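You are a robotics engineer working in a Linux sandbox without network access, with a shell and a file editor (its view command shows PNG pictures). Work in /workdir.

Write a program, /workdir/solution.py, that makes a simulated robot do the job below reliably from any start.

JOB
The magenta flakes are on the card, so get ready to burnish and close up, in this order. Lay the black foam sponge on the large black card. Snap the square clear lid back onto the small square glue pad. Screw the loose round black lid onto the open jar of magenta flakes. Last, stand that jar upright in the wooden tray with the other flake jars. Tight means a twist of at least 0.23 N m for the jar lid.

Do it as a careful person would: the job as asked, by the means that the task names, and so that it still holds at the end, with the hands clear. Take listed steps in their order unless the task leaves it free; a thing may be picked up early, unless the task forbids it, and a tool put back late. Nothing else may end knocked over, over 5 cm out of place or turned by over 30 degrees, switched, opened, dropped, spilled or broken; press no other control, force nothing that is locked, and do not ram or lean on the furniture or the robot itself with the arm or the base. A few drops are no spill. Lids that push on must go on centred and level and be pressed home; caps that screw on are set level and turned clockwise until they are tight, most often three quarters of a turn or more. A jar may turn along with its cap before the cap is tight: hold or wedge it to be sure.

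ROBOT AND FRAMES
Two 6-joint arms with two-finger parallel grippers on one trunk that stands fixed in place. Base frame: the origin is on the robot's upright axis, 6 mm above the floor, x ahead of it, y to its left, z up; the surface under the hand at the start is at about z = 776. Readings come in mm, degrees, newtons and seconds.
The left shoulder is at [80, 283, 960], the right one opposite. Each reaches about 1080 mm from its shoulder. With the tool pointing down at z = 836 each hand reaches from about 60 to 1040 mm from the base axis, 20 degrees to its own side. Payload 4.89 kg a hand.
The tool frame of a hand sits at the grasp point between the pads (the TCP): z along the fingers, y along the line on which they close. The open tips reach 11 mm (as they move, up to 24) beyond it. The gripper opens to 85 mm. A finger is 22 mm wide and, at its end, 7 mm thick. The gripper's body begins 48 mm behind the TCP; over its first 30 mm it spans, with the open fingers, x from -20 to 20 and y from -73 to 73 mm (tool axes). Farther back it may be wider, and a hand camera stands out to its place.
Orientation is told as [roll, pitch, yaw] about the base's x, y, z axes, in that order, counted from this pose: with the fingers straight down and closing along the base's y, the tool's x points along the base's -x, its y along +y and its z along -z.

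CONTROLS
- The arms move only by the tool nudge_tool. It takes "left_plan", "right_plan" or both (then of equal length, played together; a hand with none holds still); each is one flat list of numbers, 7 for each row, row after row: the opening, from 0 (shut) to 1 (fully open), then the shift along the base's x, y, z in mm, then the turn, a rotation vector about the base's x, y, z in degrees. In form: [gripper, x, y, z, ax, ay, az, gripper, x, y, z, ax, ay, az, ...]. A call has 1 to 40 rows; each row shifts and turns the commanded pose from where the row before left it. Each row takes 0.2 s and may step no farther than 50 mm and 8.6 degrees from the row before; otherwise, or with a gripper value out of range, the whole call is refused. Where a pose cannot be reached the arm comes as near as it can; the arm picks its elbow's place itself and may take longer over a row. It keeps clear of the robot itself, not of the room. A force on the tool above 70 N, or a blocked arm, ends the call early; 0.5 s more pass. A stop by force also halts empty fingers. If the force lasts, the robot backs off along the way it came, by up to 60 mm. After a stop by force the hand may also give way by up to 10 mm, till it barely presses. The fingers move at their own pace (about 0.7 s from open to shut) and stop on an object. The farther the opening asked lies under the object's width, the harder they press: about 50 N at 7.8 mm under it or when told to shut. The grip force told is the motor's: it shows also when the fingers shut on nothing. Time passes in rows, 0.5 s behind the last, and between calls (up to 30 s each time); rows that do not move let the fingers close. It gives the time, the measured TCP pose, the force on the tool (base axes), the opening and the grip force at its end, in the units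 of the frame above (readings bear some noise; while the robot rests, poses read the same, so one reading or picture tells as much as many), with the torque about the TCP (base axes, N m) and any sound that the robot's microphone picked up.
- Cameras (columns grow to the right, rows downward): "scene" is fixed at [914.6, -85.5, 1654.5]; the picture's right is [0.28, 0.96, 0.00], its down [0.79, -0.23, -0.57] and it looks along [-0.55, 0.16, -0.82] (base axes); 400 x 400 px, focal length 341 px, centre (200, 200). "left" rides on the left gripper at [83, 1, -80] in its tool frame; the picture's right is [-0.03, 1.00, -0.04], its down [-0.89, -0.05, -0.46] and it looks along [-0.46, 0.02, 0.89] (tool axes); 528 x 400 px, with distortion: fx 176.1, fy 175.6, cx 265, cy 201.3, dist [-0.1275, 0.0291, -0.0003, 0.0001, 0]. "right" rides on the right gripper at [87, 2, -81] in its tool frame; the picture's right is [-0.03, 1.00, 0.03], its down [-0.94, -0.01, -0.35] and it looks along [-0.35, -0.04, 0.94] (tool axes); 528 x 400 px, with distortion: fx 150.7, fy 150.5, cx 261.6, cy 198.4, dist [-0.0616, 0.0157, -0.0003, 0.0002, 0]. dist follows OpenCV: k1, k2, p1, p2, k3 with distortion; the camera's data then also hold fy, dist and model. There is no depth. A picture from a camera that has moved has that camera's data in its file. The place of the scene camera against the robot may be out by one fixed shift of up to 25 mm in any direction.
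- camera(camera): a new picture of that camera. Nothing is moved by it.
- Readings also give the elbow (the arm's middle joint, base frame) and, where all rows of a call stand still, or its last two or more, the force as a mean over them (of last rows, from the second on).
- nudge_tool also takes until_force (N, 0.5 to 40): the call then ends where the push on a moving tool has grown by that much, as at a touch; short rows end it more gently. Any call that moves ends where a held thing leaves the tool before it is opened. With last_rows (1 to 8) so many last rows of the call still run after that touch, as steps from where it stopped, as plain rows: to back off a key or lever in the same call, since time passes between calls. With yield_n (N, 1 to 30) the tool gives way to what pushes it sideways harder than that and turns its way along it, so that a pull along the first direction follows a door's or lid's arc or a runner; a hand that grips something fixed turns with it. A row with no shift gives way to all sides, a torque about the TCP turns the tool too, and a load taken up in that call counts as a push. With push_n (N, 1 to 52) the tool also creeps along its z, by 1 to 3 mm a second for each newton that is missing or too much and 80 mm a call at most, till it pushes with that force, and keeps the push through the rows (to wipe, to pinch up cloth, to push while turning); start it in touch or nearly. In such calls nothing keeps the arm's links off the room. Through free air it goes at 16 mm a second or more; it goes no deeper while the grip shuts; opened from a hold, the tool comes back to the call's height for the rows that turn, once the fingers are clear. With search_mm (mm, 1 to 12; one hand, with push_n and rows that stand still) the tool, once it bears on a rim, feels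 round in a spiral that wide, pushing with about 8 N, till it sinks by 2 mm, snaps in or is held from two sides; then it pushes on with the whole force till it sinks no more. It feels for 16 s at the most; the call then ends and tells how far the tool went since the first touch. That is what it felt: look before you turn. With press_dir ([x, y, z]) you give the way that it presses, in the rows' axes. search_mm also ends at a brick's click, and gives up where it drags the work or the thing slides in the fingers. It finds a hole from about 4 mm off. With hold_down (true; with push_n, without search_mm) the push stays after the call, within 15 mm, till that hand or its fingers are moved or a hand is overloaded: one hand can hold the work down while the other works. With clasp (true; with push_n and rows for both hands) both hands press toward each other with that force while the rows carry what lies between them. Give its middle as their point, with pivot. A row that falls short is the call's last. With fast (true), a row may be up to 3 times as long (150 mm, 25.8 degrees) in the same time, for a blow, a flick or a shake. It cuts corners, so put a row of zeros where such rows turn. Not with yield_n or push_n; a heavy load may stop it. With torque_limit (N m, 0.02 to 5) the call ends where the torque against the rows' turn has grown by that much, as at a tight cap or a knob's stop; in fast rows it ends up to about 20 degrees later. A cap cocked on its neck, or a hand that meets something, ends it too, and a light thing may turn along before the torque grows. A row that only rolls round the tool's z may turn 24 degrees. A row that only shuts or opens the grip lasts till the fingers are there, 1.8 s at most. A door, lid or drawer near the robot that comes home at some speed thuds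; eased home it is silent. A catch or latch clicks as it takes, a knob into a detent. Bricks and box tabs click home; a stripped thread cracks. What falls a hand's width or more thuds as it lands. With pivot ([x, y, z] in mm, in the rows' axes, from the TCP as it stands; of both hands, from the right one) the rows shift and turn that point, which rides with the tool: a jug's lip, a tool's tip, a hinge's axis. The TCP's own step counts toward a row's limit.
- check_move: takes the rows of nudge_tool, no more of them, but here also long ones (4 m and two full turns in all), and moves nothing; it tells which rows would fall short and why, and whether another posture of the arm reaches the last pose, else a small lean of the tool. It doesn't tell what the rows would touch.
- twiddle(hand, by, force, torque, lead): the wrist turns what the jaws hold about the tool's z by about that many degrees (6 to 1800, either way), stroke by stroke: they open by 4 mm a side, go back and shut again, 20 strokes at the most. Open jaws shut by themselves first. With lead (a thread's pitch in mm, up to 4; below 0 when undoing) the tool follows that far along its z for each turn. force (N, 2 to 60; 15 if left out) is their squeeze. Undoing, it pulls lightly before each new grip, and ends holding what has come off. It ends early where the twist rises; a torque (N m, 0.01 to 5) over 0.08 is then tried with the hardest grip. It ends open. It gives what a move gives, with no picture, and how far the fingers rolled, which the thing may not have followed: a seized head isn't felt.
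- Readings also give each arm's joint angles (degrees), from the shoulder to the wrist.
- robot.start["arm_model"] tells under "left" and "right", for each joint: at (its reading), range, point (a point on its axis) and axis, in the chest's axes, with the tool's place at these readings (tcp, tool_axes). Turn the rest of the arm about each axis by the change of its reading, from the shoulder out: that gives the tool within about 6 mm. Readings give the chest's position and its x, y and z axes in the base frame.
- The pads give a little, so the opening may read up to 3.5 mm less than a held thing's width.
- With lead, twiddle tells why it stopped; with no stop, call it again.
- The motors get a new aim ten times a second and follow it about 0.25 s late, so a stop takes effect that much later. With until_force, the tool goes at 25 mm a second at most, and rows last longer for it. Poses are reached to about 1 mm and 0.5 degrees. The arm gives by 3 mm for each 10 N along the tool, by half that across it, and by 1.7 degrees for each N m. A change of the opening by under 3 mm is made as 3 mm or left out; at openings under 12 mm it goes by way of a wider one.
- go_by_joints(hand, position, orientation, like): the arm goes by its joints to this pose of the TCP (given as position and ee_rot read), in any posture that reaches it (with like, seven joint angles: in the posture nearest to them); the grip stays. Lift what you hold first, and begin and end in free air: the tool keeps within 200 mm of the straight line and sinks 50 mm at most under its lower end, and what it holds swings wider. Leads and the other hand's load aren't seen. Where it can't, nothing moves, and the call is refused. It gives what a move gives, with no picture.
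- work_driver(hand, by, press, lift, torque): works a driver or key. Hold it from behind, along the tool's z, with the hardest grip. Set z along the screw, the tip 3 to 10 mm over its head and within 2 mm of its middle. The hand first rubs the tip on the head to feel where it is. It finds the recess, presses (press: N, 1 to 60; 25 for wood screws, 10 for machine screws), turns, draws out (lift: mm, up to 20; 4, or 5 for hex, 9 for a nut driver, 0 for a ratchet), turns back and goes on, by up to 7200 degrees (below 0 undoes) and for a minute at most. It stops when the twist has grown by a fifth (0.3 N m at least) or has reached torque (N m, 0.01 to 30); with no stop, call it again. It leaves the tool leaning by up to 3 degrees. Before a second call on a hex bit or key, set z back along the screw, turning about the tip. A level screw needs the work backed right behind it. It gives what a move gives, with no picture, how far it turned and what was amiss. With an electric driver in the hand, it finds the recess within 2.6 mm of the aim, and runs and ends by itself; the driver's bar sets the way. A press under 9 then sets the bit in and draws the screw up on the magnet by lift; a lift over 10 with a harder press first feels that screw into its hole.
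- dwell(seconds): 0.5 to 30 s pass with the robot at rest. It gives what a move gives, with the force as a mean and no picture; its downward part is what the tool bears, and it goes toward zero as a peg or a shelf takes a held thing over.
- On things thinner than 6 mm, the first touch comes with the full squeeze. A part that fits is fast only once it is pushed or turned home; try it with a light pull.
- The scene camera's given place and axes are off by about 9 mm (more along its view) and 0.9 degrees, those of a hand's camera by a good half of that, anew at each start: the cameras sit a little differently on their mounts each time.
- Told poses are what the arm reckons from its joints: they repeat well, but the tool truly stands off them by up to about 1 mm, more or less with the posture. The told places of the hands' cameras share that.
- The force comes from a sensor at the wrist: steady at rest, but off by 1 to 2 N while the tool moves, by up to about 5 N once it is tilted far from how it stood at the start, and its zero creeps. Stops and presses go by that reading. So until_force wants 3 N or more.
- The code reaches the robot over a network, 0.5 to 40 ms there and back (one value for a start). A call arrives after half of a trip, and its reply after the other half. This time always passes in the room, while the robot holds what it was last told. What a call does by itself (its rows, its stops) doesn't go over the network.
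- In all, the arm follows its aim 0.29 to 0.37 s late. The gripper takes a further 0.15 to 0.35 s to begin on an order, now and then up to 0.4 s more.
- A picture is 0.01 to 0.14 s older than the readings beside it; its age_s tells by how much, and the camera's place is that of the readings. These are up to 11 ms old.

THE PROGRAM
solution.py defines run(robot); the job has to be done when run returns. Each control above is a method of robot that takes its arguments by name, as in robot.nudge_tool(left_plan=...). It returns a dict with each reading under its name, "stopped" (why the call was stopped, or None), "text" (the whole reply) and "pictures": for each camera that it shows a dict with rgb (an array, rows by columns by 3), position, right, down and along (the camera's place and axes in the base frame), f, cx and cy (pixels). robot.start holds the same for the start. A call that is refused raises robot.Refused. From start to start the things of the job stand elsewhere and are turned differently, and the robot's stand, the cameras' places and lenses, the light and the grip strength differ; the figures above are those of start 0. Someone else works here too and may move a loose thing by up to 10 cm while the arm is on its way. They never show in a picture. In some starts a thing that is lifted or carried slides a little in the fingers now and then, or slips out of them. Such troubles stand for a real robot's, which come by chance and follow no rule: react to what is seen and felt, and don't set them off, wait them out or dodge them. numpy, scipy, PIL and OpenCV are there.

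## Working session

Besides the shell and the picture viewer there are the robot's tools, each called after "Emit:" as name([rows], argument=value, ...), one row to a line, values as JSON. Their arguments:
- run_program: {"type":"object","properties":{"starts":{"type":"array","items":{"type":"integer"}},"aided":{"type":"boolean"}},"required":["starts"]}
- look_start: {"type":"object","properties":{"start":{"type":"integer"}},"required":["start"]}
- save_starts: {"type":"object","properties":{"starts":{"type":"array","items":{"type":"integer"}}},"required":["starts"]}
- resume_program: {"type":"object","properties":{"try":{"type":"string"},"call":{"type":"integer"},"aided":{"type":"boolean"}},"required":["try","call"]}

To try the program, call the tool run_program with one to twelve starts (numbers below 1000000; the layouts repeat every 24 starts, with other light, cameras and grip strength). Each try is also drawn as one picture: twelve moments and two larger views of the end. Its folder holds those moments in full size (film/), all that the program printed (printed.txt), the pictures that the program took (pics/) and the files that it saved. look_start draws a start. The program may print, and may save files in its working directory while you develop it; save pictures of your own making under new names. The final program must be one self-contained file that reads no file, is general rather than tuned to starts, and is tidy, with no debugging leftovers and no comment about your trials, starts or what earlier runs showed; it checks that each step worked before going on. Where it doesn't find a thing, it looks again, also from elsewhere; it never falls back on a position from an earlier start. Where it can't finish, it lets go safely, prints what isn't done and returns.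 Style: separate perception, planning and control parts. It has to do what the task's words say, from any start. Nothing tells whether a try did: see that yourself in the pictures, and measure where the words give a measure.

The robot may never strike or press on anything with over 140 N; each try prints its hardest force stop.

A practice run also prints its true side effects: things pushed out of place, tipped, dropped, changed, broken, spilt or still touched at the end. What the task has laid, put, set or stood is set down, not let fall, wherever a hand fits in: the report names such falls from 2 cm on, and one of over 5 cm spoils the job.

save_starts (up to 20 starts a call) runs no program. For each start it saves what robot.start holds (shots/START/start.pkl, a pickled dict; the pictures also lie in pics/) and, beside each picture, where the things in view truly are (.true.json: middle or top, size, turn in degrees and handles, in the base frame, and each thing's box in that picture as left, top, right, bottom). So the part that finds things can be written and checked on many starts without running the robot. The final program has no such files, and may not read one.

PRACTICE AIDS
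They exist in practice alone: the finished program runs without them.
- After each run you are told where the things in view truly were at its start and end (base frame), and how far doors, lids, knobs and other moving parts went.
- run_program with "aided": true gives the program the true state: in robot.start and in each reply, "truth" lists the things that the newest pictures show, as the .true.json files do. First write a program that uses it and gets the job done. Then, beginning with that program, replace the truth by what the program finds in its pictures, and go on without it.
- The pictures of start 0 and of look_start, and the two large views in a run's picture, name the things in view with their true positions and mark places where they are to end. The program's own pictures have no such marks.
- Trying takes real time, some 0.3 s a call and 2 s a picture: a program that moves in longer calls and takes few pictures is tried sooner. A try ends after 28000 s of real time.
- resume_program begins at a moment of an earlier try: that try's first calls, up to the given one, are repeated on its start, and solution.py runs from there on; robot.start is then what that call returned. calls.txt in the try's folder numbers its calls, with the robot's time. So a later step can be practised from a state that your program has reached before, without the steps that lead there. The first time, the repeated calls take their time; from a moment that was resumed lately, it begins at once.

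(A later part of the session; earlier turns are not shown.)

```bash
cd /workdir && wc -l src/*.py dev/hook.py && cat dev/build.sh && cat src/00_head.py src/10_view.py
```

```text
   90 src/00_head.py
  142 src/10_view.py
  284 src/20_find.py
  136 src/30_plan.py
  139 src/40_control.py
  424 src/50_job.py
   59 dev/hook.py
 1274 total
#!/bin/bash
cd /workdir; cat src/*.py > solution.py
for f in "$@"; do cat dev/$f.py >> solution.py; done
python -c "import solution" && wc -l solution.py
"""Close up a gilding job: sponge on the card, lid on the glue pad, lid on the jar, jar in the tray.

Lengths are in mm, angles in degrees, forces in N and twists in N m, all in the base frame.
The parts, in order: geometry, perception, planning, control and the job itself.
"""
from contextlib import suppress
from copy import copy
from dataclasses import dataclass, field, replace
from itertools import combinations

import cv2
import numpy as np
from scipy import ndimage, optimize
from scipy.spatial import KDTree
from scipy.spatial.transform import Rotation

# ======================================================================================
# Geometry
# ======================================================================================

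AHEAD = np.array([1.0, 0.0, 0.0])
UP = np.array([0.0, 0.0, 1.0])
FINGERS_DOWN = np.diag([-1.0, 1.0, -1.0])
FULL_OPENING = 85.0
FINGER_WIDTH = 22.0


def turned(axis, angle):
    return Rotation.from_rotvec(np.asarray(axis, float) * angle, degrees=True).as_matrix()


def direction(angle):
    return np.array([np.cos(np.radians(angle)), np.sin(np.radians(angle))])


def bearing(vector):
    return float(np.degrees(np.arctan2(vector[1], vector[0])))


def wrap(angle, period=360.0):
    return (angle + period / 2) % period - period / 2


def distance(a, b):
    return float(np.linalg.norm(np.asarray(a)[:2] - np.asarray(b)[:2]))


def at_height(place, z):
    return np.array([place[0], place[1], z], float)


def box_corners(xs, ys, zs):
    return np.array([[x, y, z] for x in xs for y in ys for z in zs], float)


def tip_reach(opening):
    """How far the fingertips stand out beyond the TCP: they swing on a parallel linkage."""
    return float(np.sqrt(57.15 ** 2 - (opening / 2 - 4.9) ** 2) - 32.1)


@dataclass(frozen=True)
class Pose:
    """A tool pose: fingers down, turned by the yaw, then tipped by the lean (a rotation vector).

    The camera rides behind the yaw's direction, and the fingers close across it.
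    """
    position: np.ndarray
    yaw: float
    lean: np.ndarray = field(default_factory=lambda: np.zeros(3))

    @property
    def axes(self):
        return turned(self.lean, 1) @ turned(UP, self.yaw) @ FINGERS_DOWN

    @property
    def z(self):
        return float(self.position[2])

    def at(self, z):
        return replace(self, position=at_height(self.position, z))

    def shifted(self, shift):
        return replace(self, position=self.position + shift)

    def rolled(self, angle):
        return replace(self, yaw=self.yaw + angle)

    def toward(self, other, share):
        return Pose(self.position + share * (other.position - self.position),
                    self.yaw + share * (other.yaw - self.yaw), self.lean + share * (other.lean - self.lean))


# ======================================================================================
# Perception: pictures and their cameras
# ======================================================================================

def blur(image, sigma):
    return cv2.GaussianBlur(np.asarray(image, np.float32), (0, 0), sigma)


def masked_blur(image, mask, sigma):
    return blur(image * mask, sigma) / np.maximum(blur(mask, sigma), 1e-3)


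def morph(mask, operation, radius):
    disc = cv2.getStructuringElement(cv2.MORPH_ELLIPSE, (2 * radius + 1, 2 * radius + 1))
    return cv2.morphologyEx(mask.astype(np.uint8), operation, disc) > 0


def sample(image, cells):
    return ndimage.map_coordinates(image, cells.T, order=1, mode="nearest")


@dataclass
class Camera:
    """What is learnt of a hand's camera: its mount error (shift and turn in its own axes) and its white."""
    mount: np.ndarray = field(default_factory=lambda: np.zeros(6))
    white: np.ndarray = field(default_factory=lambda: np.full(3, 200, np.float32))


class View:
    """One picture from a hand's camera, with the pixels that the gripper leaves free."""

    def __init__(self, picture, camera, pose, opening):
        self.camera, self.pose = camera, pose
        self.rgb = np.asarray(picture["rgb"], np.float32)
        self.told_position = np.asarray(picture["position"], float)
        self.told_axes = np.array([picture[name] for name in ("right", "down", "along")], float).T
        self.focal = np.array([picture["f"], picture.get("fy", picture["f"])], float)
        self.centre = np.array([picture["cx"], picture["cy"]], float) - 0.5
        self.dist = np.asarray(picture.get("dist", np.zeros(5)), float)
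        self.free = np.zeros(self.rgb.shape[:2], np.uint8)
        self.free[2:-2, 2:-2] = 1
        self._hide_gripper(opening, margin=1.5 if camera.mount.any() else 7.0)

    @property
    def position(self):
        return self.told_position + self.told_axes @ self.camera.mount[:3]

    @property
    def axes(self):
        return self.told_axes @ turned(self.camera.mount[3:], 1)

    def _hide_gripper(self, opening, margin):
        tip, inner = tip_reach(opening) + margin, opening / 2 - margin
        half = FINGER_WIDTH / 2 + margin
        finger = np.vstack([box_corners((-half, half), (inner, inner + 8 + 2 * margin), (tip,)),
                            box_corners((-half, half), (inner, inner + 17 + 2 * margin), (tip - 40,))])
        links = np.vstack([box_corners((-half - 9, half + 9), (inner, inner + 30 + 2 * margin), (tip - 36,)),
                           box_corners((-half - 9, half + 9), (4 - margin, 74 + margin), (-62, -110))])
        body = box_corners((-half - 27, half + 27), (0, 45), (-60, -110))
        for part in (finger, links, body):
            for side in (-1, 1):
                pixels = self.project(self.pose.position + (part * [1, side, 1]) @ self.pose.axes.T)
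                cv2.fillConvexPoly(self.free, cv2.convexHull(np.round(pixels).astype(np.int32)), 0)

    def project(self, points):
        local = (np.asarray(points, float) - self.position) @ self.axes
        depth = np.maximum(local[..., 2], 0.3 * np.hypot(local[..., 0], local[..., 1]) + 1e-6)
        x, y = local[..., 0] / depth, local[..., 1] / depth
        k1, k2, p1, p2, k3 = self.dist
        r2 = np.minimum(x * x + y * y, 1.5 * np.sum((self.centre / self.focal) ** 2))
        gain = 1 + r2 * (k1 + r2 * (k2 + r2 * k3))
        bent = np.stack([x * gain + 2 * p1 * x * y + p2 * (r2 + 2 * x * x),
                         y * gain + 2 * p2 * x * y + p1 * (r2 + 2 * y * y)], -1)
        return bent * self.focal + self.centre

    def shows(self, pixels):
        height, width = self.free.shape
        columns = np.clip(np.round(pixels[..., 0]), 0, width - 1).astype(int)
        rows = np.clip(np.round(pixels[..., 1]), 0, height - 1).astype(int)
        return self.free[rows, columns] > 0


class TopView:
    """A view redrawn on a level plane; rows run along x and columns along y."""

    def __init__(self, view, centre, half, z, step, slant=62.0):
        offsets = np.arange(-half, half + step / 2, step)
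        x, y = np.meshgrid(centre[0] + offsets, centre[1] + offsets, indexing="ij")
        self.points = np.stack([x, y, np.full_like(x, z)], -1)
        self.pixels = view.project(self.points).astype(np.float32)
        eye = view.position
        self.aside = np.hypot(x - eye[0], y - eye[1]) / (eye[2] - z)
        self.valid = view.shows(self.pixels) & (self.aside < np.tan(np.radians(slant)))
        self.colour = self.redraw(view.rgb) / view.camera.white

    def redraw(self, image):
        return cv2.remap(image, self.pixels[..., 0], self.pixels[..., 1], cv2.INTER_LINEAR,
                         borderMode=cv2.BORDER_REPLICATE)


def calibrate(camera, views, centre, z):
    """Set the camera's mount error so that its views of the mat agree. Returns how well: a correlation."""
    spread = np.array([6, 6, 8, 0.8, 0.8, 0.8])
    agreement = 0.0
    for sigma, step in [(12, 4)] * 5 + [(6, 3)] * 5 + [(3, 2)] * 4 + [(1.5, 1)] * 3 + [(0.9, 1)] * 4:
        layers = [_pattern_and_slopes(view, centre, z, sigma, step) for view in views]
        rows, errors, likeness = [], [], []
        for (first, first_slopes, first_valid), (second, second_slopes, second_valid) in combinations(layers, 2):
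            both = first_valid & second_valid
            if both.sum() > 100:
                errors.append(first[both] - second[both])
                rows.append(first_slopes[both] - second_slopes[both])
                likeness.append(np.corrcoef(first[both], second[both])[0, 1])
        if not rows:
            return 0.0
        rows, errors = np.concatenate(rows), np.concatenate(errors)
        noise = 1.5 * errors.std() + 1e-6
        weighted = rows / (noise ** 2 + errors ** 2)[:, None] * (step / sigma) ** 2 / 20
        camera.mount = camera.mount - np.linalg.solve(weighted.T @ rows + np.diag(spread ** -2.0),
                                                      weighted.T @ errors + camera.mount / spread ** 2)
        agreement = float(np.median(likeness))
    return agreement


def _pattern_and_slopes(view, centre, z, sigma, step):
    """The band-passed pattern of the plane and how it changes with each number of the mount."""
    top = TopView(view, centre, 150, z, step, slant=56)
    grey = np.log(view.rgb @ np.array([0.45, 0.45, 0.1], np.float32) + 20)
    grey = top.redraw(blur(grey, 0.5 * step) if step > 1 else grey)
    pattern = masked_blur(grey, top.valid, sigma / step) - masked_blur(grey, top.valid, 2.5 * sigma / step)
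    pattern /= np.sqrt(masked_blur(pattern ** 2, top.valid, 5 * sigma / step) + (0.012 * sigma) ** 2)
    along_x, along_y = np.gradient(pattern)
    (ux, uy), (vx, vy) = np.gradient(top.pixels[..., 0]), np.gradient(top.pixels[..., 1])
    area = ux * vy - uy * vx + 1e-9
    per_pixel = np.stack([along_x * vy - along_y * vx, along_y * ux - along_x * uy], -1) / area[..., None]
    trial, slopes = copy(view), []
    for change in 0.1 * np.eye(6):
        trial.camera = replace(view.camera, mount=view.camera.mount + change)
        slopes.append(((trial.project(top.points) - top.pixels) * per_pixel).sum(-1) / 0.1)
    return pattern, np.stack(slopes, -1), morph(top.valid, cv2.MORPH_ERODE, int(1.5 * sigma / step) + 1)
```

```bash
cd /workdir && cat src/20_find.py
```

```text
# ======================================================================================
# Perception: colours, measured against the pale table
# ======================================================================================

def ramp(value, no, yes):
    return np.clip((value - no) / (yes - no), 0, 1)


def white_level(views, z):
    """The colour that the table has for one camera."""
    tops = [TopView(view, view.position, 250, z, step=5, slant=50) for view in views]
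    colours = np.concatenate([top.redraw(view.rgb)[top.valid] for view, top in zip(views, tops)])
    level = colours.min(1)
    return np.median(colours[level > 0.8 * np.percentile(level, 93)], axis=0)


def brightness(colour):
    return np.log(colour.max(-1) + 0.06)


def greyness(colour):
    return np.log(colour.mean(-1) + 0.06)


def greenness(colour):
    return np.log(colour[..., 1] + 0.15)


def blueness(colour):
    return np.log(colour[..., 2] + 0.1)


def warmth(colour):
    return 2 * np.log((colour[..., 0] + 0.06) / (colour[..., 2] + 0.06))


def is_black(colour):
    return ramp(colour.max(-1), 0.3, 0.15)


def is_dark_grey(colour):
    return ramp(colour.max(-1), 0.62, 0.5) * ramp(np.ptp(colour, axis=-1), 0.2, 0.1)


def is_foam(colour):
    return ramp(colour.max(-1), 0.4, 0.28) * ramp(colour.min(-1) / (colour.max(-1) + 0.02), 0.45, 0.7)


def is_pale(colour):
    return ramp(colour.min(-1), 0.35, 0.5) * ramp(colour.min(-1) / (colour.max(-1) + 1e-3), 0.65, 0.8)


def is_magenta(colour):
    return ramp((np.minimum(colour[..., 0], colour[..., 2]) + 0.05) / (colour[..., 1] + 0.05), 1.2, 1.8)


def is_wood(colour):
    return ramp((colour[..., :2].min(-1) + 0.05) / (colour[..., 2] + 0.05), 1.05, 1.2)


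def is_lit(colour):
    return ramp(colour.max(-1), 0.1, 0.2)


# ======================================================================================
# Perception: finding things by their outlines
# ======================================================================================

@dataclass(frozen=True)
class Kind:
    """How a thing looks from above: a rounded rectangle, dark in its shades, with `face` true inside.

    With a rim only a band of that width is dark. The rim of a clear thing may be dark or bright.
    """
    name: str
    length: float
    width: float
    corner: float
    height: float
    outline_height: float
    shades: tuple
    face: object
    sure: float
    rim: float = 0.0
    clear: bool = False

    @property
    def contrast(self):
        return 0.015 if self.clear else 0.25

    @property
    def period(self):
        return 180.0 if self.length > self.width else 90.0

    @property
    def round(self):
        return 2 * self.corner >= self.length

    @property
    def radius(self):
        return float(np.hypot(self.length / 2 - self.corner, self.width / 2 - self.corner) + self.corner)


CARD = Kind("black card", 286, 216, 1, 3, 3, (brightness,), is_dark_grey, sure=0.6)
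TRAY = Kind("wooden tray", 161, 110, 2, 19, 15, (blueness,), is_wood, sure=0.6)
SPONGE = Kind("sponge", 49, 17, 1, 28, 22, (brightness,), is_foam, sure=0.72)
GLUE_PAD = Kind("glue pad", 34, 34, 4, 19, 8, (brightness,), is_pale, sure=0.65, rim=3.0)
PAD_LID = Kind("clear lid", 34.5, 34.5, 4, 13, 10, (greyness, warmth), is_lit, sure=0.4, rim=1.0, clear=True)
JAR_LID = Kind("black lid", 42, 42, 21, 11, 6, (brightness,), is_black, sure=0.8)
OPEN_JAR = Kind("open jar", 36, 36, 18, 32, 22, (greenness,), is_magenta, sure=0.8)
SHUT_JAR = Kind("shut jar", 42, 42, 21, 32, 25, (brightness,), is_black, sure=0.8)


@dataclass(frozen=True)
class Thing:
    kind: Kind
    place: np.ndarray
    yaw: float = 0.0
    scale: float = 1.0
    score: float = 0.0

    @property
    def size(self):
        return self.scale * np.array([self.kind.length, self.kind.width])

    def gap(self, places):
        """How far places lie outside the outline; below zero inside it."""
        corner = self.scale * self.kind.corner
        local = (np.asarray(places)[..., :2] - self.place) @ turned(UP, self.yaw)[:2, :2]
        over = np.abs(local) - (self.size / 2 - corner)
        return np.linalg.norm(np.maximum(over, 0), axis=-1) + np.minimum(over.max(-1), 0) - corner


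def outline(kind):
    """Evenly spread points on a kind's outline about the origin, and their outward normals."""
    spacing = (kind.length + kind.width) / 60
    points, normals = [], []
    for side in range(4):
        out, forward = direction(90 * side), direction(90 * side + 90)
        across, along = np.roll([kind.length / 2 - kind.corner, kind.width / 2 - kind.corner], side)
        for shift in np.linspace(-along, along, int(2 * along / spacing), endpoint=False):
            normals.append(out)
            points.append(out * across + forward * shift)
        for angle in np.linspace(0, 90, int(np.pi / 2 * kind.corner / spacing), endpoint=False):
            normals.append(direction(90 * side + angle))
            points.append(out * across + forward * along)
    return np.array(points) + kind.corner * np.array(normals), np.array(normals)


def blend(views, centre, half, z, step, feature, trim=0):
    """A feature of the colours on a level plane, each cell taken from the views most nearly above it."""
    total, weights = 0.0, 1e-12
    for view in views:
        top = TopView(view, centre, half, z, step, slant=55)
        aside = np.linalg.norm(top.points[..., :2] - view.position[:2], axis=-1) / (view.position[2] - z)
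        weight = (morph(top.valid, cv2.MORPH_ERODE, trim) * np.exp(-6 * aside ** 2))[..., None]
        total = total + weight * np.atleast_3d(feature(top.colour))
        weights = weights + weight
    return np.asarray(total / weights, np.float32), top.points[..., :2]


def peaks(scores, places, apart, count):
    """The cells of the highest scores that lie so far apart."""
    scores = scores.copy()
    for _ in range(count):
        cell = np.unravel_index(scores.argmax(), scores.shape)
        if scores[cell] <= 0:
            return
        yield cell
        scores[np.linalg.norm(places - places[cell], axis=-1) < apart] = 0


def _match(views, kind, shade, centre, half, table):
    """How well edge directions and face agree with a kind at each yaw and place."""
    sigma = max(1.2, 0.55 * kind.rim) if kind.rim else max(3.0, kind.width / 30)
    step = sigma / 1.2

    def edges_and_face(colour):
        slope = np.stack(np.gradient(blur(shade(colour), sigma / step), step), -1)
        slope /= np.sqrt((slope ** 2).sum(-1, keepdims=True) + (0.2 * kind.contrast / sigma) ** 2)
        return np.dstack([slope, kind.face(colour)])

    layers, places = blend(views, centre, half + kind.radius + 3 * sigma, table + kind.outline_height, step,
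                           edges_and_face, trim=2)
    reach = int((kind.radius + 3 * sigma) / step)
    cells = np.stack(np.mgrid[-reach:reach + 1, -reach:reach + 1], -1) * step
    turns = 1 if kind.round else int(np.radians(kind.period) * kind.radius / (1.5 * sigma))
    yaws, scores = np.arange(turns) * kind.period / turns, []
    for yaw in yaws:
        off = Thing(kind, np.zeros(2), yaw).gap(cells) + kind.rim / 2
        profile = np.exp(-0.5 * (off / sigma) ** 2) * (off if kind.rim else 1)
        normals = np.stack(np.gradient(off, step), -1)
        inside = off < -kind.rim / 2 - 0.12 * kind.width
        kernel = np.dstack([normals * (profile / np.abs(profile).sum())[..., None], inside / inside.sum()])
        along_x, along_y, face = (cv2.filter2D(layers[..., i], -1, kernel[..., i], borderType=cv2.BORDER_CONSTANT)
                                  for i in range(3))
        scores.append((along_x + along_y) * ramp(face, 0.2, 0.7))
    return np.array(scores), yaws, places


def search(views, kind, centre, half, table, count=4):
    """The likeliest places of one kind of thing in a square about the centre, the best first."""
    if kind.clear:
        matches = [_match([view], kind, shade, centre, half, table) for view in views for shade in kind.shades]
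        scores = np.sqrt(np.mean([match[0] ** 2 for match in matches], axis=0))
        _, yaws, places = matches[0]
    else:
        scores, yaws, places = _match(views, kind, kind.shades[0], centre, half, table)
    best = scores.max(0) * (np.abs(places - np.asarray(centre)[:2]).max(-1) <= half)
    return [Thing(kind, places[cell], yaws[scores[:, cell[0], cell[1]].argmax()], score=float(best[cell]))
            for cell in peaks(best, places, 1.5 * kind.radius, count)]


def faint_spots(views, centre, half, table, count=4):
    """Places where the bare table shows faint fine detail, as a clear thing with print on it does."""
    step = 2.0

    def detail(colour):
        grey = greyness(colour)
        bare = morph((is_pale(blur(colour, 0.7)) > 0.7) & (grey - blur(grey, 4) > -0.2), cv2.MORPH_ERODE, 5)
        band = blur(grey, 0.8) - masked_blur(grey, bare, 2.5)
        band = np.clip(band - masked_blur(band, bare, 4), -0.025, 0.025)
        bare = morph(bare, cv2.MORPH_ERODE, 3)
        return np.dstack([band * bare, bare])

    layers, places = blend(views, centre, half, table + PAD_LID.height, step, detail, trim=6)
    energy, bare = layers[..., 0] ** 2, layers[..., 1]
    around = masked_blur(energy, bare > 0.5, 70 / step) + 0.002 ** 2
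    scores = np.sqrt(blur(energy, 11 / step) / around) * (blur(bare, 15 / step) > 0.6)
    return [Thing(PAD_LID, places[cell], score=float(scores[cell])) for cell in peaks(scores, places, 50, count)]


def fit(views, thing, table):
    """Lay a thing's outline exactly on its edges."""
    kind = thing.kind
    sigma = 0.9 if kind.width < 50 else 1.5
    step = sigma / 2
    tops = [TopView(view, thing.place, 1.1 * kind.radius + 15, table + kind.outline_height, step) for view in views]
    shades = [(shade(top.colour), top.valid) for top in tops for shade in kind.shades]
    points, normals = outline(kind)

    def edges(state, images, reach):
        turn = turned(UP, np.degrees(state[2] / kind.radius))[:2, :2]
        ring = state[:2] - tops[0].points[0, 0, :2] + state[3] / kind.radius * points @ turn.T
        taps = [(reach, 0.5), (-kind.rim / 2, -1), (-kind.rim - reach, 0.5)] if kind.rim else [(reach, 1), (-reach, -1)]
        return np.array([sum(gain * sample(image, (ring + offset * normals @ turn.T) / step)
                             for offset, gain in taps) for image in images]) / kind.contrast

    def cost(state, images, reach):
        strengths = np.tanh(edges(state, images, reach) / 3).mean(1)
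        return 2 * (state[3] / kind.radius - 1) ** 2 - np.sqrt(np.mean(strengths ** 2))

    state = np.array([*thing.place, np.radians(thing.yaw) * kind.radius, thing.scale * kind.radius])
    for reach in (2.2 * sigma, 1.3 * sigma):
        images = [masked_blur(shade, valid, 0.6 * reach / step) for shade, valid in shades]
        options = {"initial_simplex": state + 0.5 * reach * np.eye(5, 4), "xatol": 0.02, "fatol": 1e-4}
        state = optimize.minimize(cost, state, (images, reach), "Nelder-Mead", options=options).x
    return Thing(kind, state[:2], wrap(np.degrees(state[2] / kind.radius), kind.period),
                 state[3] / kind.radius, thing.score)


def lies_on_card(views, thing, table):
    card, places = blend(views, thing.place, 70, table + CARD.height, 2.0, is_dark_grey)
    return card[np.abs(thing.gap(places) - 15) < 5].mean() > 0.7


def map_surface(views, centre, half, table, things):
    """Places well inside the bare table, and places on the table or mat where some other thing stands."""
    step = 3.0
    layers, places = blend(views, centre, half, table, step,
                           lambda colour: np.dstack([is_pale(colour), is_magenta(colour) > 0]))
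    flat = layers.sum(-1) > 0.4
    for thing in things:
        flat |= thing.gap(places) < 10 + thing.kind.height
    clutter = morph(ndimage.binary_fill_holes(flat) & ~flat, cv2.MORPH_OPEN, 3)
    return places[ndimage.distance_transform_edt(layers[..., 0] > 0.6) * step > 45], places[clutter]


def tray_contents(views, tray, table):
    """The places in the tray where something stands."""
    wood, places = blend(views, tray.place, tray.kind.radius + 10, table + SHUT_JAR.height, 2.0, is_wood)
    return places[morph((wood[..., 0] < 0.3) & (tray.gap(places) < -3), cv2.MORPH_OPEN, 5)]
```

```bash
cd /workdir && cat src/30_plan.py src/40_control.py
```

```text
# ======================================================================================
# Planning
# ======================================================================================

NOMINAL_TABLE = 776.0
BENCH_CENTRE, BENCH_HALF = (640.0, 0.0), 530.0
HIGH = 200.0
REACH = 885.0
WRIST = 242.0
CARRY_HEIGHT = 39.0
CLUTTER_HEIGHT = 48.0
TWIST_LEAN = 30.0


@dataclass
class Bench:
    """What is known of the table: its height, the things of the job, bare places and other things' places."""
    table: float = NOMINAL_TABLE
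    things: dict = field(default_factory=dict)
    bare: np.ndarray = field(default_factory=lambda: np.empty((0, 2)))
    clutter: np.ndarray = field(default_factory=lambda: np.empty((0, 2)))

    def others(self, *kinds):
        return [thing for kind, thing in self.things.items() if kind not in (CARD, *kinds)]

    def room(self, places, *ignored):
        """How far each place is from anything that stands on the table."""
        return np.min([nearest(places, self.clutter)] + [thing.gap(places) for thing in self.others(*ignored)], 0)

    def free_place(self, wish, *ignored):
        """A place on the bare table near the wish, with room for a hand round it."""
        if len(self.bare) == 0:
            return np.asarray(wish, float)[:2]
        cramped = np.maximum(55 - self.room(self.bare, *ignored), 0)
        return self.bare[np.argmin(np.linalg.norm(self.bare - np.asarray(wish)[:2], axis=1) + 20 * cramped)]

    def carry_level(self, start, end):
        """How high a carried thing's foot has to be on a straight way: no higher than it needs."""
        way = np.linspace(start[:2], end[:2], 60)
        return self.table + (CLUTTER_HEIGHT + 6 if nearest(way, self.clutter).min() < 35 else CARRY_HEIGHT)


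def nearest(places, points):
    return KDTree(points).query(places)[0] if len(points) else np.full(len(places), 1e3)


@dataclass(frozen=True)
class Reach:
    """Where one arm's shoulder stands, and what follows from that for the poses of its hand."""
    shoulder: np.ndarray

    @property
    def side(self):
        return float(np.sign(self.shoulder[1]))

    def heading(self, place):
        """The yaw at which the wrist is in the middle of its range."""
        return bearing(np.asarray(place)[:2] - self.shoulder)

    def yaws(self, place, yaw, period):
        """The yaws within the wrist's range that grip alike."""
        heading = self.heading(place)
        offsets = wrap(yaw - heading + np.arange(0, 360, period))
        return [heading + offset for offset in sorted(offsets, key=abs) if abs(offset) < 140]

    def pulled_in(self, pose):
        excess = max(distance(pose.position, self.shoulder) - REACH, 0)
        return pose.shifted(-excess * at_height(direction(self.heading(pose.position)), 0))

    def leaned_out(self, pose):
        """Tip the fingers outward as far as the reach demands, about their closing line where that helps."""
        heading = self.heading(pose.position)
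        way = heading + np.clip(pose.yaw - heading, -50, 50)
        for angle in range(0, 46):
            leaned = replace(pose, lean=angle * at_height(direction(way - 90), 0))
            if distance(leaned.position - WRIST * leaned.axes[:, 2], self.shoulder) <= REACH:
                break
        return leaned

    def rest_pose(self):
        return Pose(np.array([430, 480 * self.side, NOMINAL_TABLE + HIGH]), 0.0)

    def survey_poses(self):
        places = [(340, 390), (340, 130), (510, 130), (680, 130), (860, 130), (850, 330), (680, 390), (510, 390)]
        return [Pose(np.array([x, y * self.side, NOMINAL_TABLE + HIGH]), 0.0) for x, y in places]

    def calibration_place(self, card):
        """Just inside the card's near corner on this arm's side, where the mat's grid and the edges show."""
        yaw = wrap(card.yaw - 90, 180)
        inset = card.size / 2 - 35
        return card.place - inset[1] * direction(yaw) + self.side * inset[0] * direction(yaw + 90)

    def calibration_poses(self, place, z):
        stations = [((0, 0, 80), -100), ((50, 0, 80), 0), ((20, -50 * self.side, 130), 0), ((0, 0, 80), 100)]
        return [Pose(at_height(place, z) + shift, yaw - 20 * self.side) for shift, yaw in stations]


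def look_down_pose(sample_view, thing, table, yaw, z):
    """The pose from which the camera looks straight down on a thing, or as nearly as its lens allows."""
    pose = sample_view.pose
    eye = turned(UP, -pose.yaw) @ (sample_view.position - pose.position)
    depth = z + eye[2] - table - thing.kind.height
    behind = np.arange(-depth / 2, depth, 2.0)
    line = sample_view.position - depth * UP - np.outer(behind, at_height(direction(pose.yaw), 0))
    seen_behind = behind[sample_view.shows(sample_view.project(line))].max()
    ahead = max(thing.kind.radius + 14 - seen_behind, 0)
    return Pose(at_height(thing.place, z) - turned(UP, yaw) @ [eye[0] + ahead, eye[1], 0], yaw)


def finger_places(place, yaw, opening):
    span = opening / 2 + np.array([0, 5, 10])
    corners = box_corners(np.linspace(-0.5, 0.5, 4) * FINGER_WIDTH, [*span, *-span], [0])
    return place + (corners @ turned(UP, yaw).T)[:, :2]


def roomiest_first(yaws, place, opening, room):
    """Order the yaws by the room that they leave round the fingers; enough room is as good as more."""
    return sorted(yaws, key=lambda yaw: -min(room(finger_places(place, yaw, opening)).min(), 12))


def tray_place(tray, contents):
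    """The place in the tray that is farthest from its walls and from what stands in it."""
    offsets = np.arange(-tray.kind.radius, tray.kind.radius, 1.5)
    places = tray.place + np.stack(np.meshgrid(offsets, offsets), -1).reshape(-1, 2)
    room = np.minimum(-tray.gap(places) - 4, nearest(places, contents))
    return places[room.argmax()], room.max()


def twist_poses(place, table):
    """Poses for the hand on the lid and for the hand on the jar; the jar leans away to let that one in."""
    waist = at_height(place, table + 50)
    on_lid = Pose(waist, -40.0, -TWIST_LEAN * AHEAD)
    on_jar = Pose(waist, -90.0, (90 - TWIST_LEAN) * AHEAD)
    return on_lid.shifted(-39 * on_lid.axes[:, 2]), on_jar.shifted(-13 * on_jar.axes[:, 2])


# ======================================================================================
# Control
# ======================================================================================

MOST_ROWS = 40
QUICK, STEADY, GENTLE = 45.0, 20.0, 2.0


class Trouble(Exception):
    """A step went otherwise than planned; it may be tried again."""


@dataclass(frozen=True)
class Load:
    """What a hand holds, how far its foot is under the TCP, and how the grip read on it."""
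    kind: Kind
    drop: float
    width: float
    squeeze: float


class Arm:
    """One arm with its hand and camera. All moves start from the measured pose."""

    def __init__(self, robot, name):
        self.robot, self.name = robot, name
        self.reading = robot.start
        shoulder = np.array(robot.start["arm_model"][name]["point"][0]) @ np.array(robot.start["chest axes"])
        self.reach = Reach((shoulder + robot.start["chest position"])[:2])
        self.camera = Camera()
        self.asked_opening = FULL_OPENING
        self.load = None
        self.last_view = None
        self.heard = ""

    def _read(self, key):
        return np.asarray(self.reading[f"{self.name}_{key}"], float)

    @property
    def pose(self):
        position = self._read("position")
        turn = Rotation.from_euler("xyz", self._read("ee_rot"), degrees=True).as_matrix()
        swing = np.cross(UP, turn[:, 2])
        sine = np.linalg.norm(swing) + 1e-12
        lean = swing / sine * np.degrees(np.arctan2(sine, turn[2, 2]))
        heading = self.reach.heading(position)
        return Pose(position, heading + wrap(bearing(turned(lean, -1) @ turn[:, 0]) - heading), lean)

    @property
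    def opening(self):
        return float(self._read("width"))

    @property
    def squeeze(self):
        return float(self._read("grasp_force"))

    @property
    def twist(self):
        """The torque that resists a clockwise turn about the fingers' direction."""
        return float(-self._read("torque") @ self.pose.axes[:, 2])

    @property
    def foot_z(self):
        return self.pose.z - self.load.drop

    def holds(self):
        load = self.load
        return load is not None and self.opening > load.width - 2.5 and self.squeeze > 0.3 * load.squeeze

    def look(self):
        picture = self.robot.camera(camera=self.name)["pictures"][self.name]
        self.last_view = View(picture, self.camera, self.pose, self.opening)
        return self.last_view

    def _rows(self, goal, pace, turn_pace):
        start = self.pose
        turn = np.hypot(goal.yaw - start.yaw, 0) + np.linalg.norm(goal.lean - start.lean)
        count = int(max(np.linalg.norm(goal.position - start.position) / pace, turn / turn_pace)) + 1
        poses = [start.toward(goal, share) for share in np.linspace(0, 1, count + 1)]
        return [[*(after.position - before.position),
                 *Rotation.from_matrix(after.axes @ before.axes.T).as_rotvec(degrees=True)]
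                for before, after in zip(poses, poses[1:])]

    def _plan(self, rows):
        grip = self.asked_opening / FULL_OPENING
        return {f"{self.name}_plan": [float(number) for row in rows for number in (grip, *row)]}

    def _play(self, rows, **options):
        """Play rows and let the hand settle. Returns why it stopped early, if it did."""
        rows = rows + [np.zeros(6)] * 2
        for first in range(0, len(rows), MOST_ROWS):
            self.reading = self.robot.nudge_tool(**self._plan(rows[first:first + MOST_ROWS]), **options)
            self.heard += str(self.reading.get("heard", ""))
            if self.load and not self.holds():
                raise Trouble(f"the {self.load.kind.name} has slipped out of the fingers")
            if self.reading["stopped"]:
                break
        return self.reading["stopped"]

    def can_reach(self, goal):
        rows = self._rows(goal, 100, 20)
        return "every row is in reach" in self.robot.check_move(**self._plan(rows))["text"]

    def go(self, goal, pace=QUICK, turn_pace=8.0, **options):
        return self._play(self._rows(goal, pace, turn_pace), **options)

    def move(self, goal, pace=QUICK, within=2.0):
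        """Move through free air and make sure of arriving."""
        for tries_left in (2, 1, 0):
            miss = np.linalg.norm(goal.position - self.pose.position) + 40 * np.abs(goal.axes - self.pose.axes).max()
            if miss < (within if tries_left else 4):
                return
            if not tries_left or self.go(goal, pace):
                raise Trouble(f"the {self.name} hand did not get to its place")

    def feel(self, shift, force=4.0, pace=GENTLE):
        """Move slowly until something resists with this force. Returns whether something did."""
        return bool(self.go(self.pose.shifted(shift), pace, until_force=force))

    def open_to(self, opening):
        self.asked_opening = float(np.clip(opening, 0, FULL_OPENING))
        self._play([])

    def take(self, kind, foot_z):
        self.load = Load(kind, self.pose.z - foot_z, self.opening, self.squeeze)

    def let_go(self, gap=10.0):
        self.load = None
        self.open_to(self.opening + gap)

    def regrip(self, yaw):
        """Open round what is held, turn the wrist back and grip it again."""
        load, asked = self.load, self.asked_opening
        self.let_go()
        self.move(replace(self.pose, yaw=yaw), within=0.8)
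        self.load = load
        self.open_to(asked)
```

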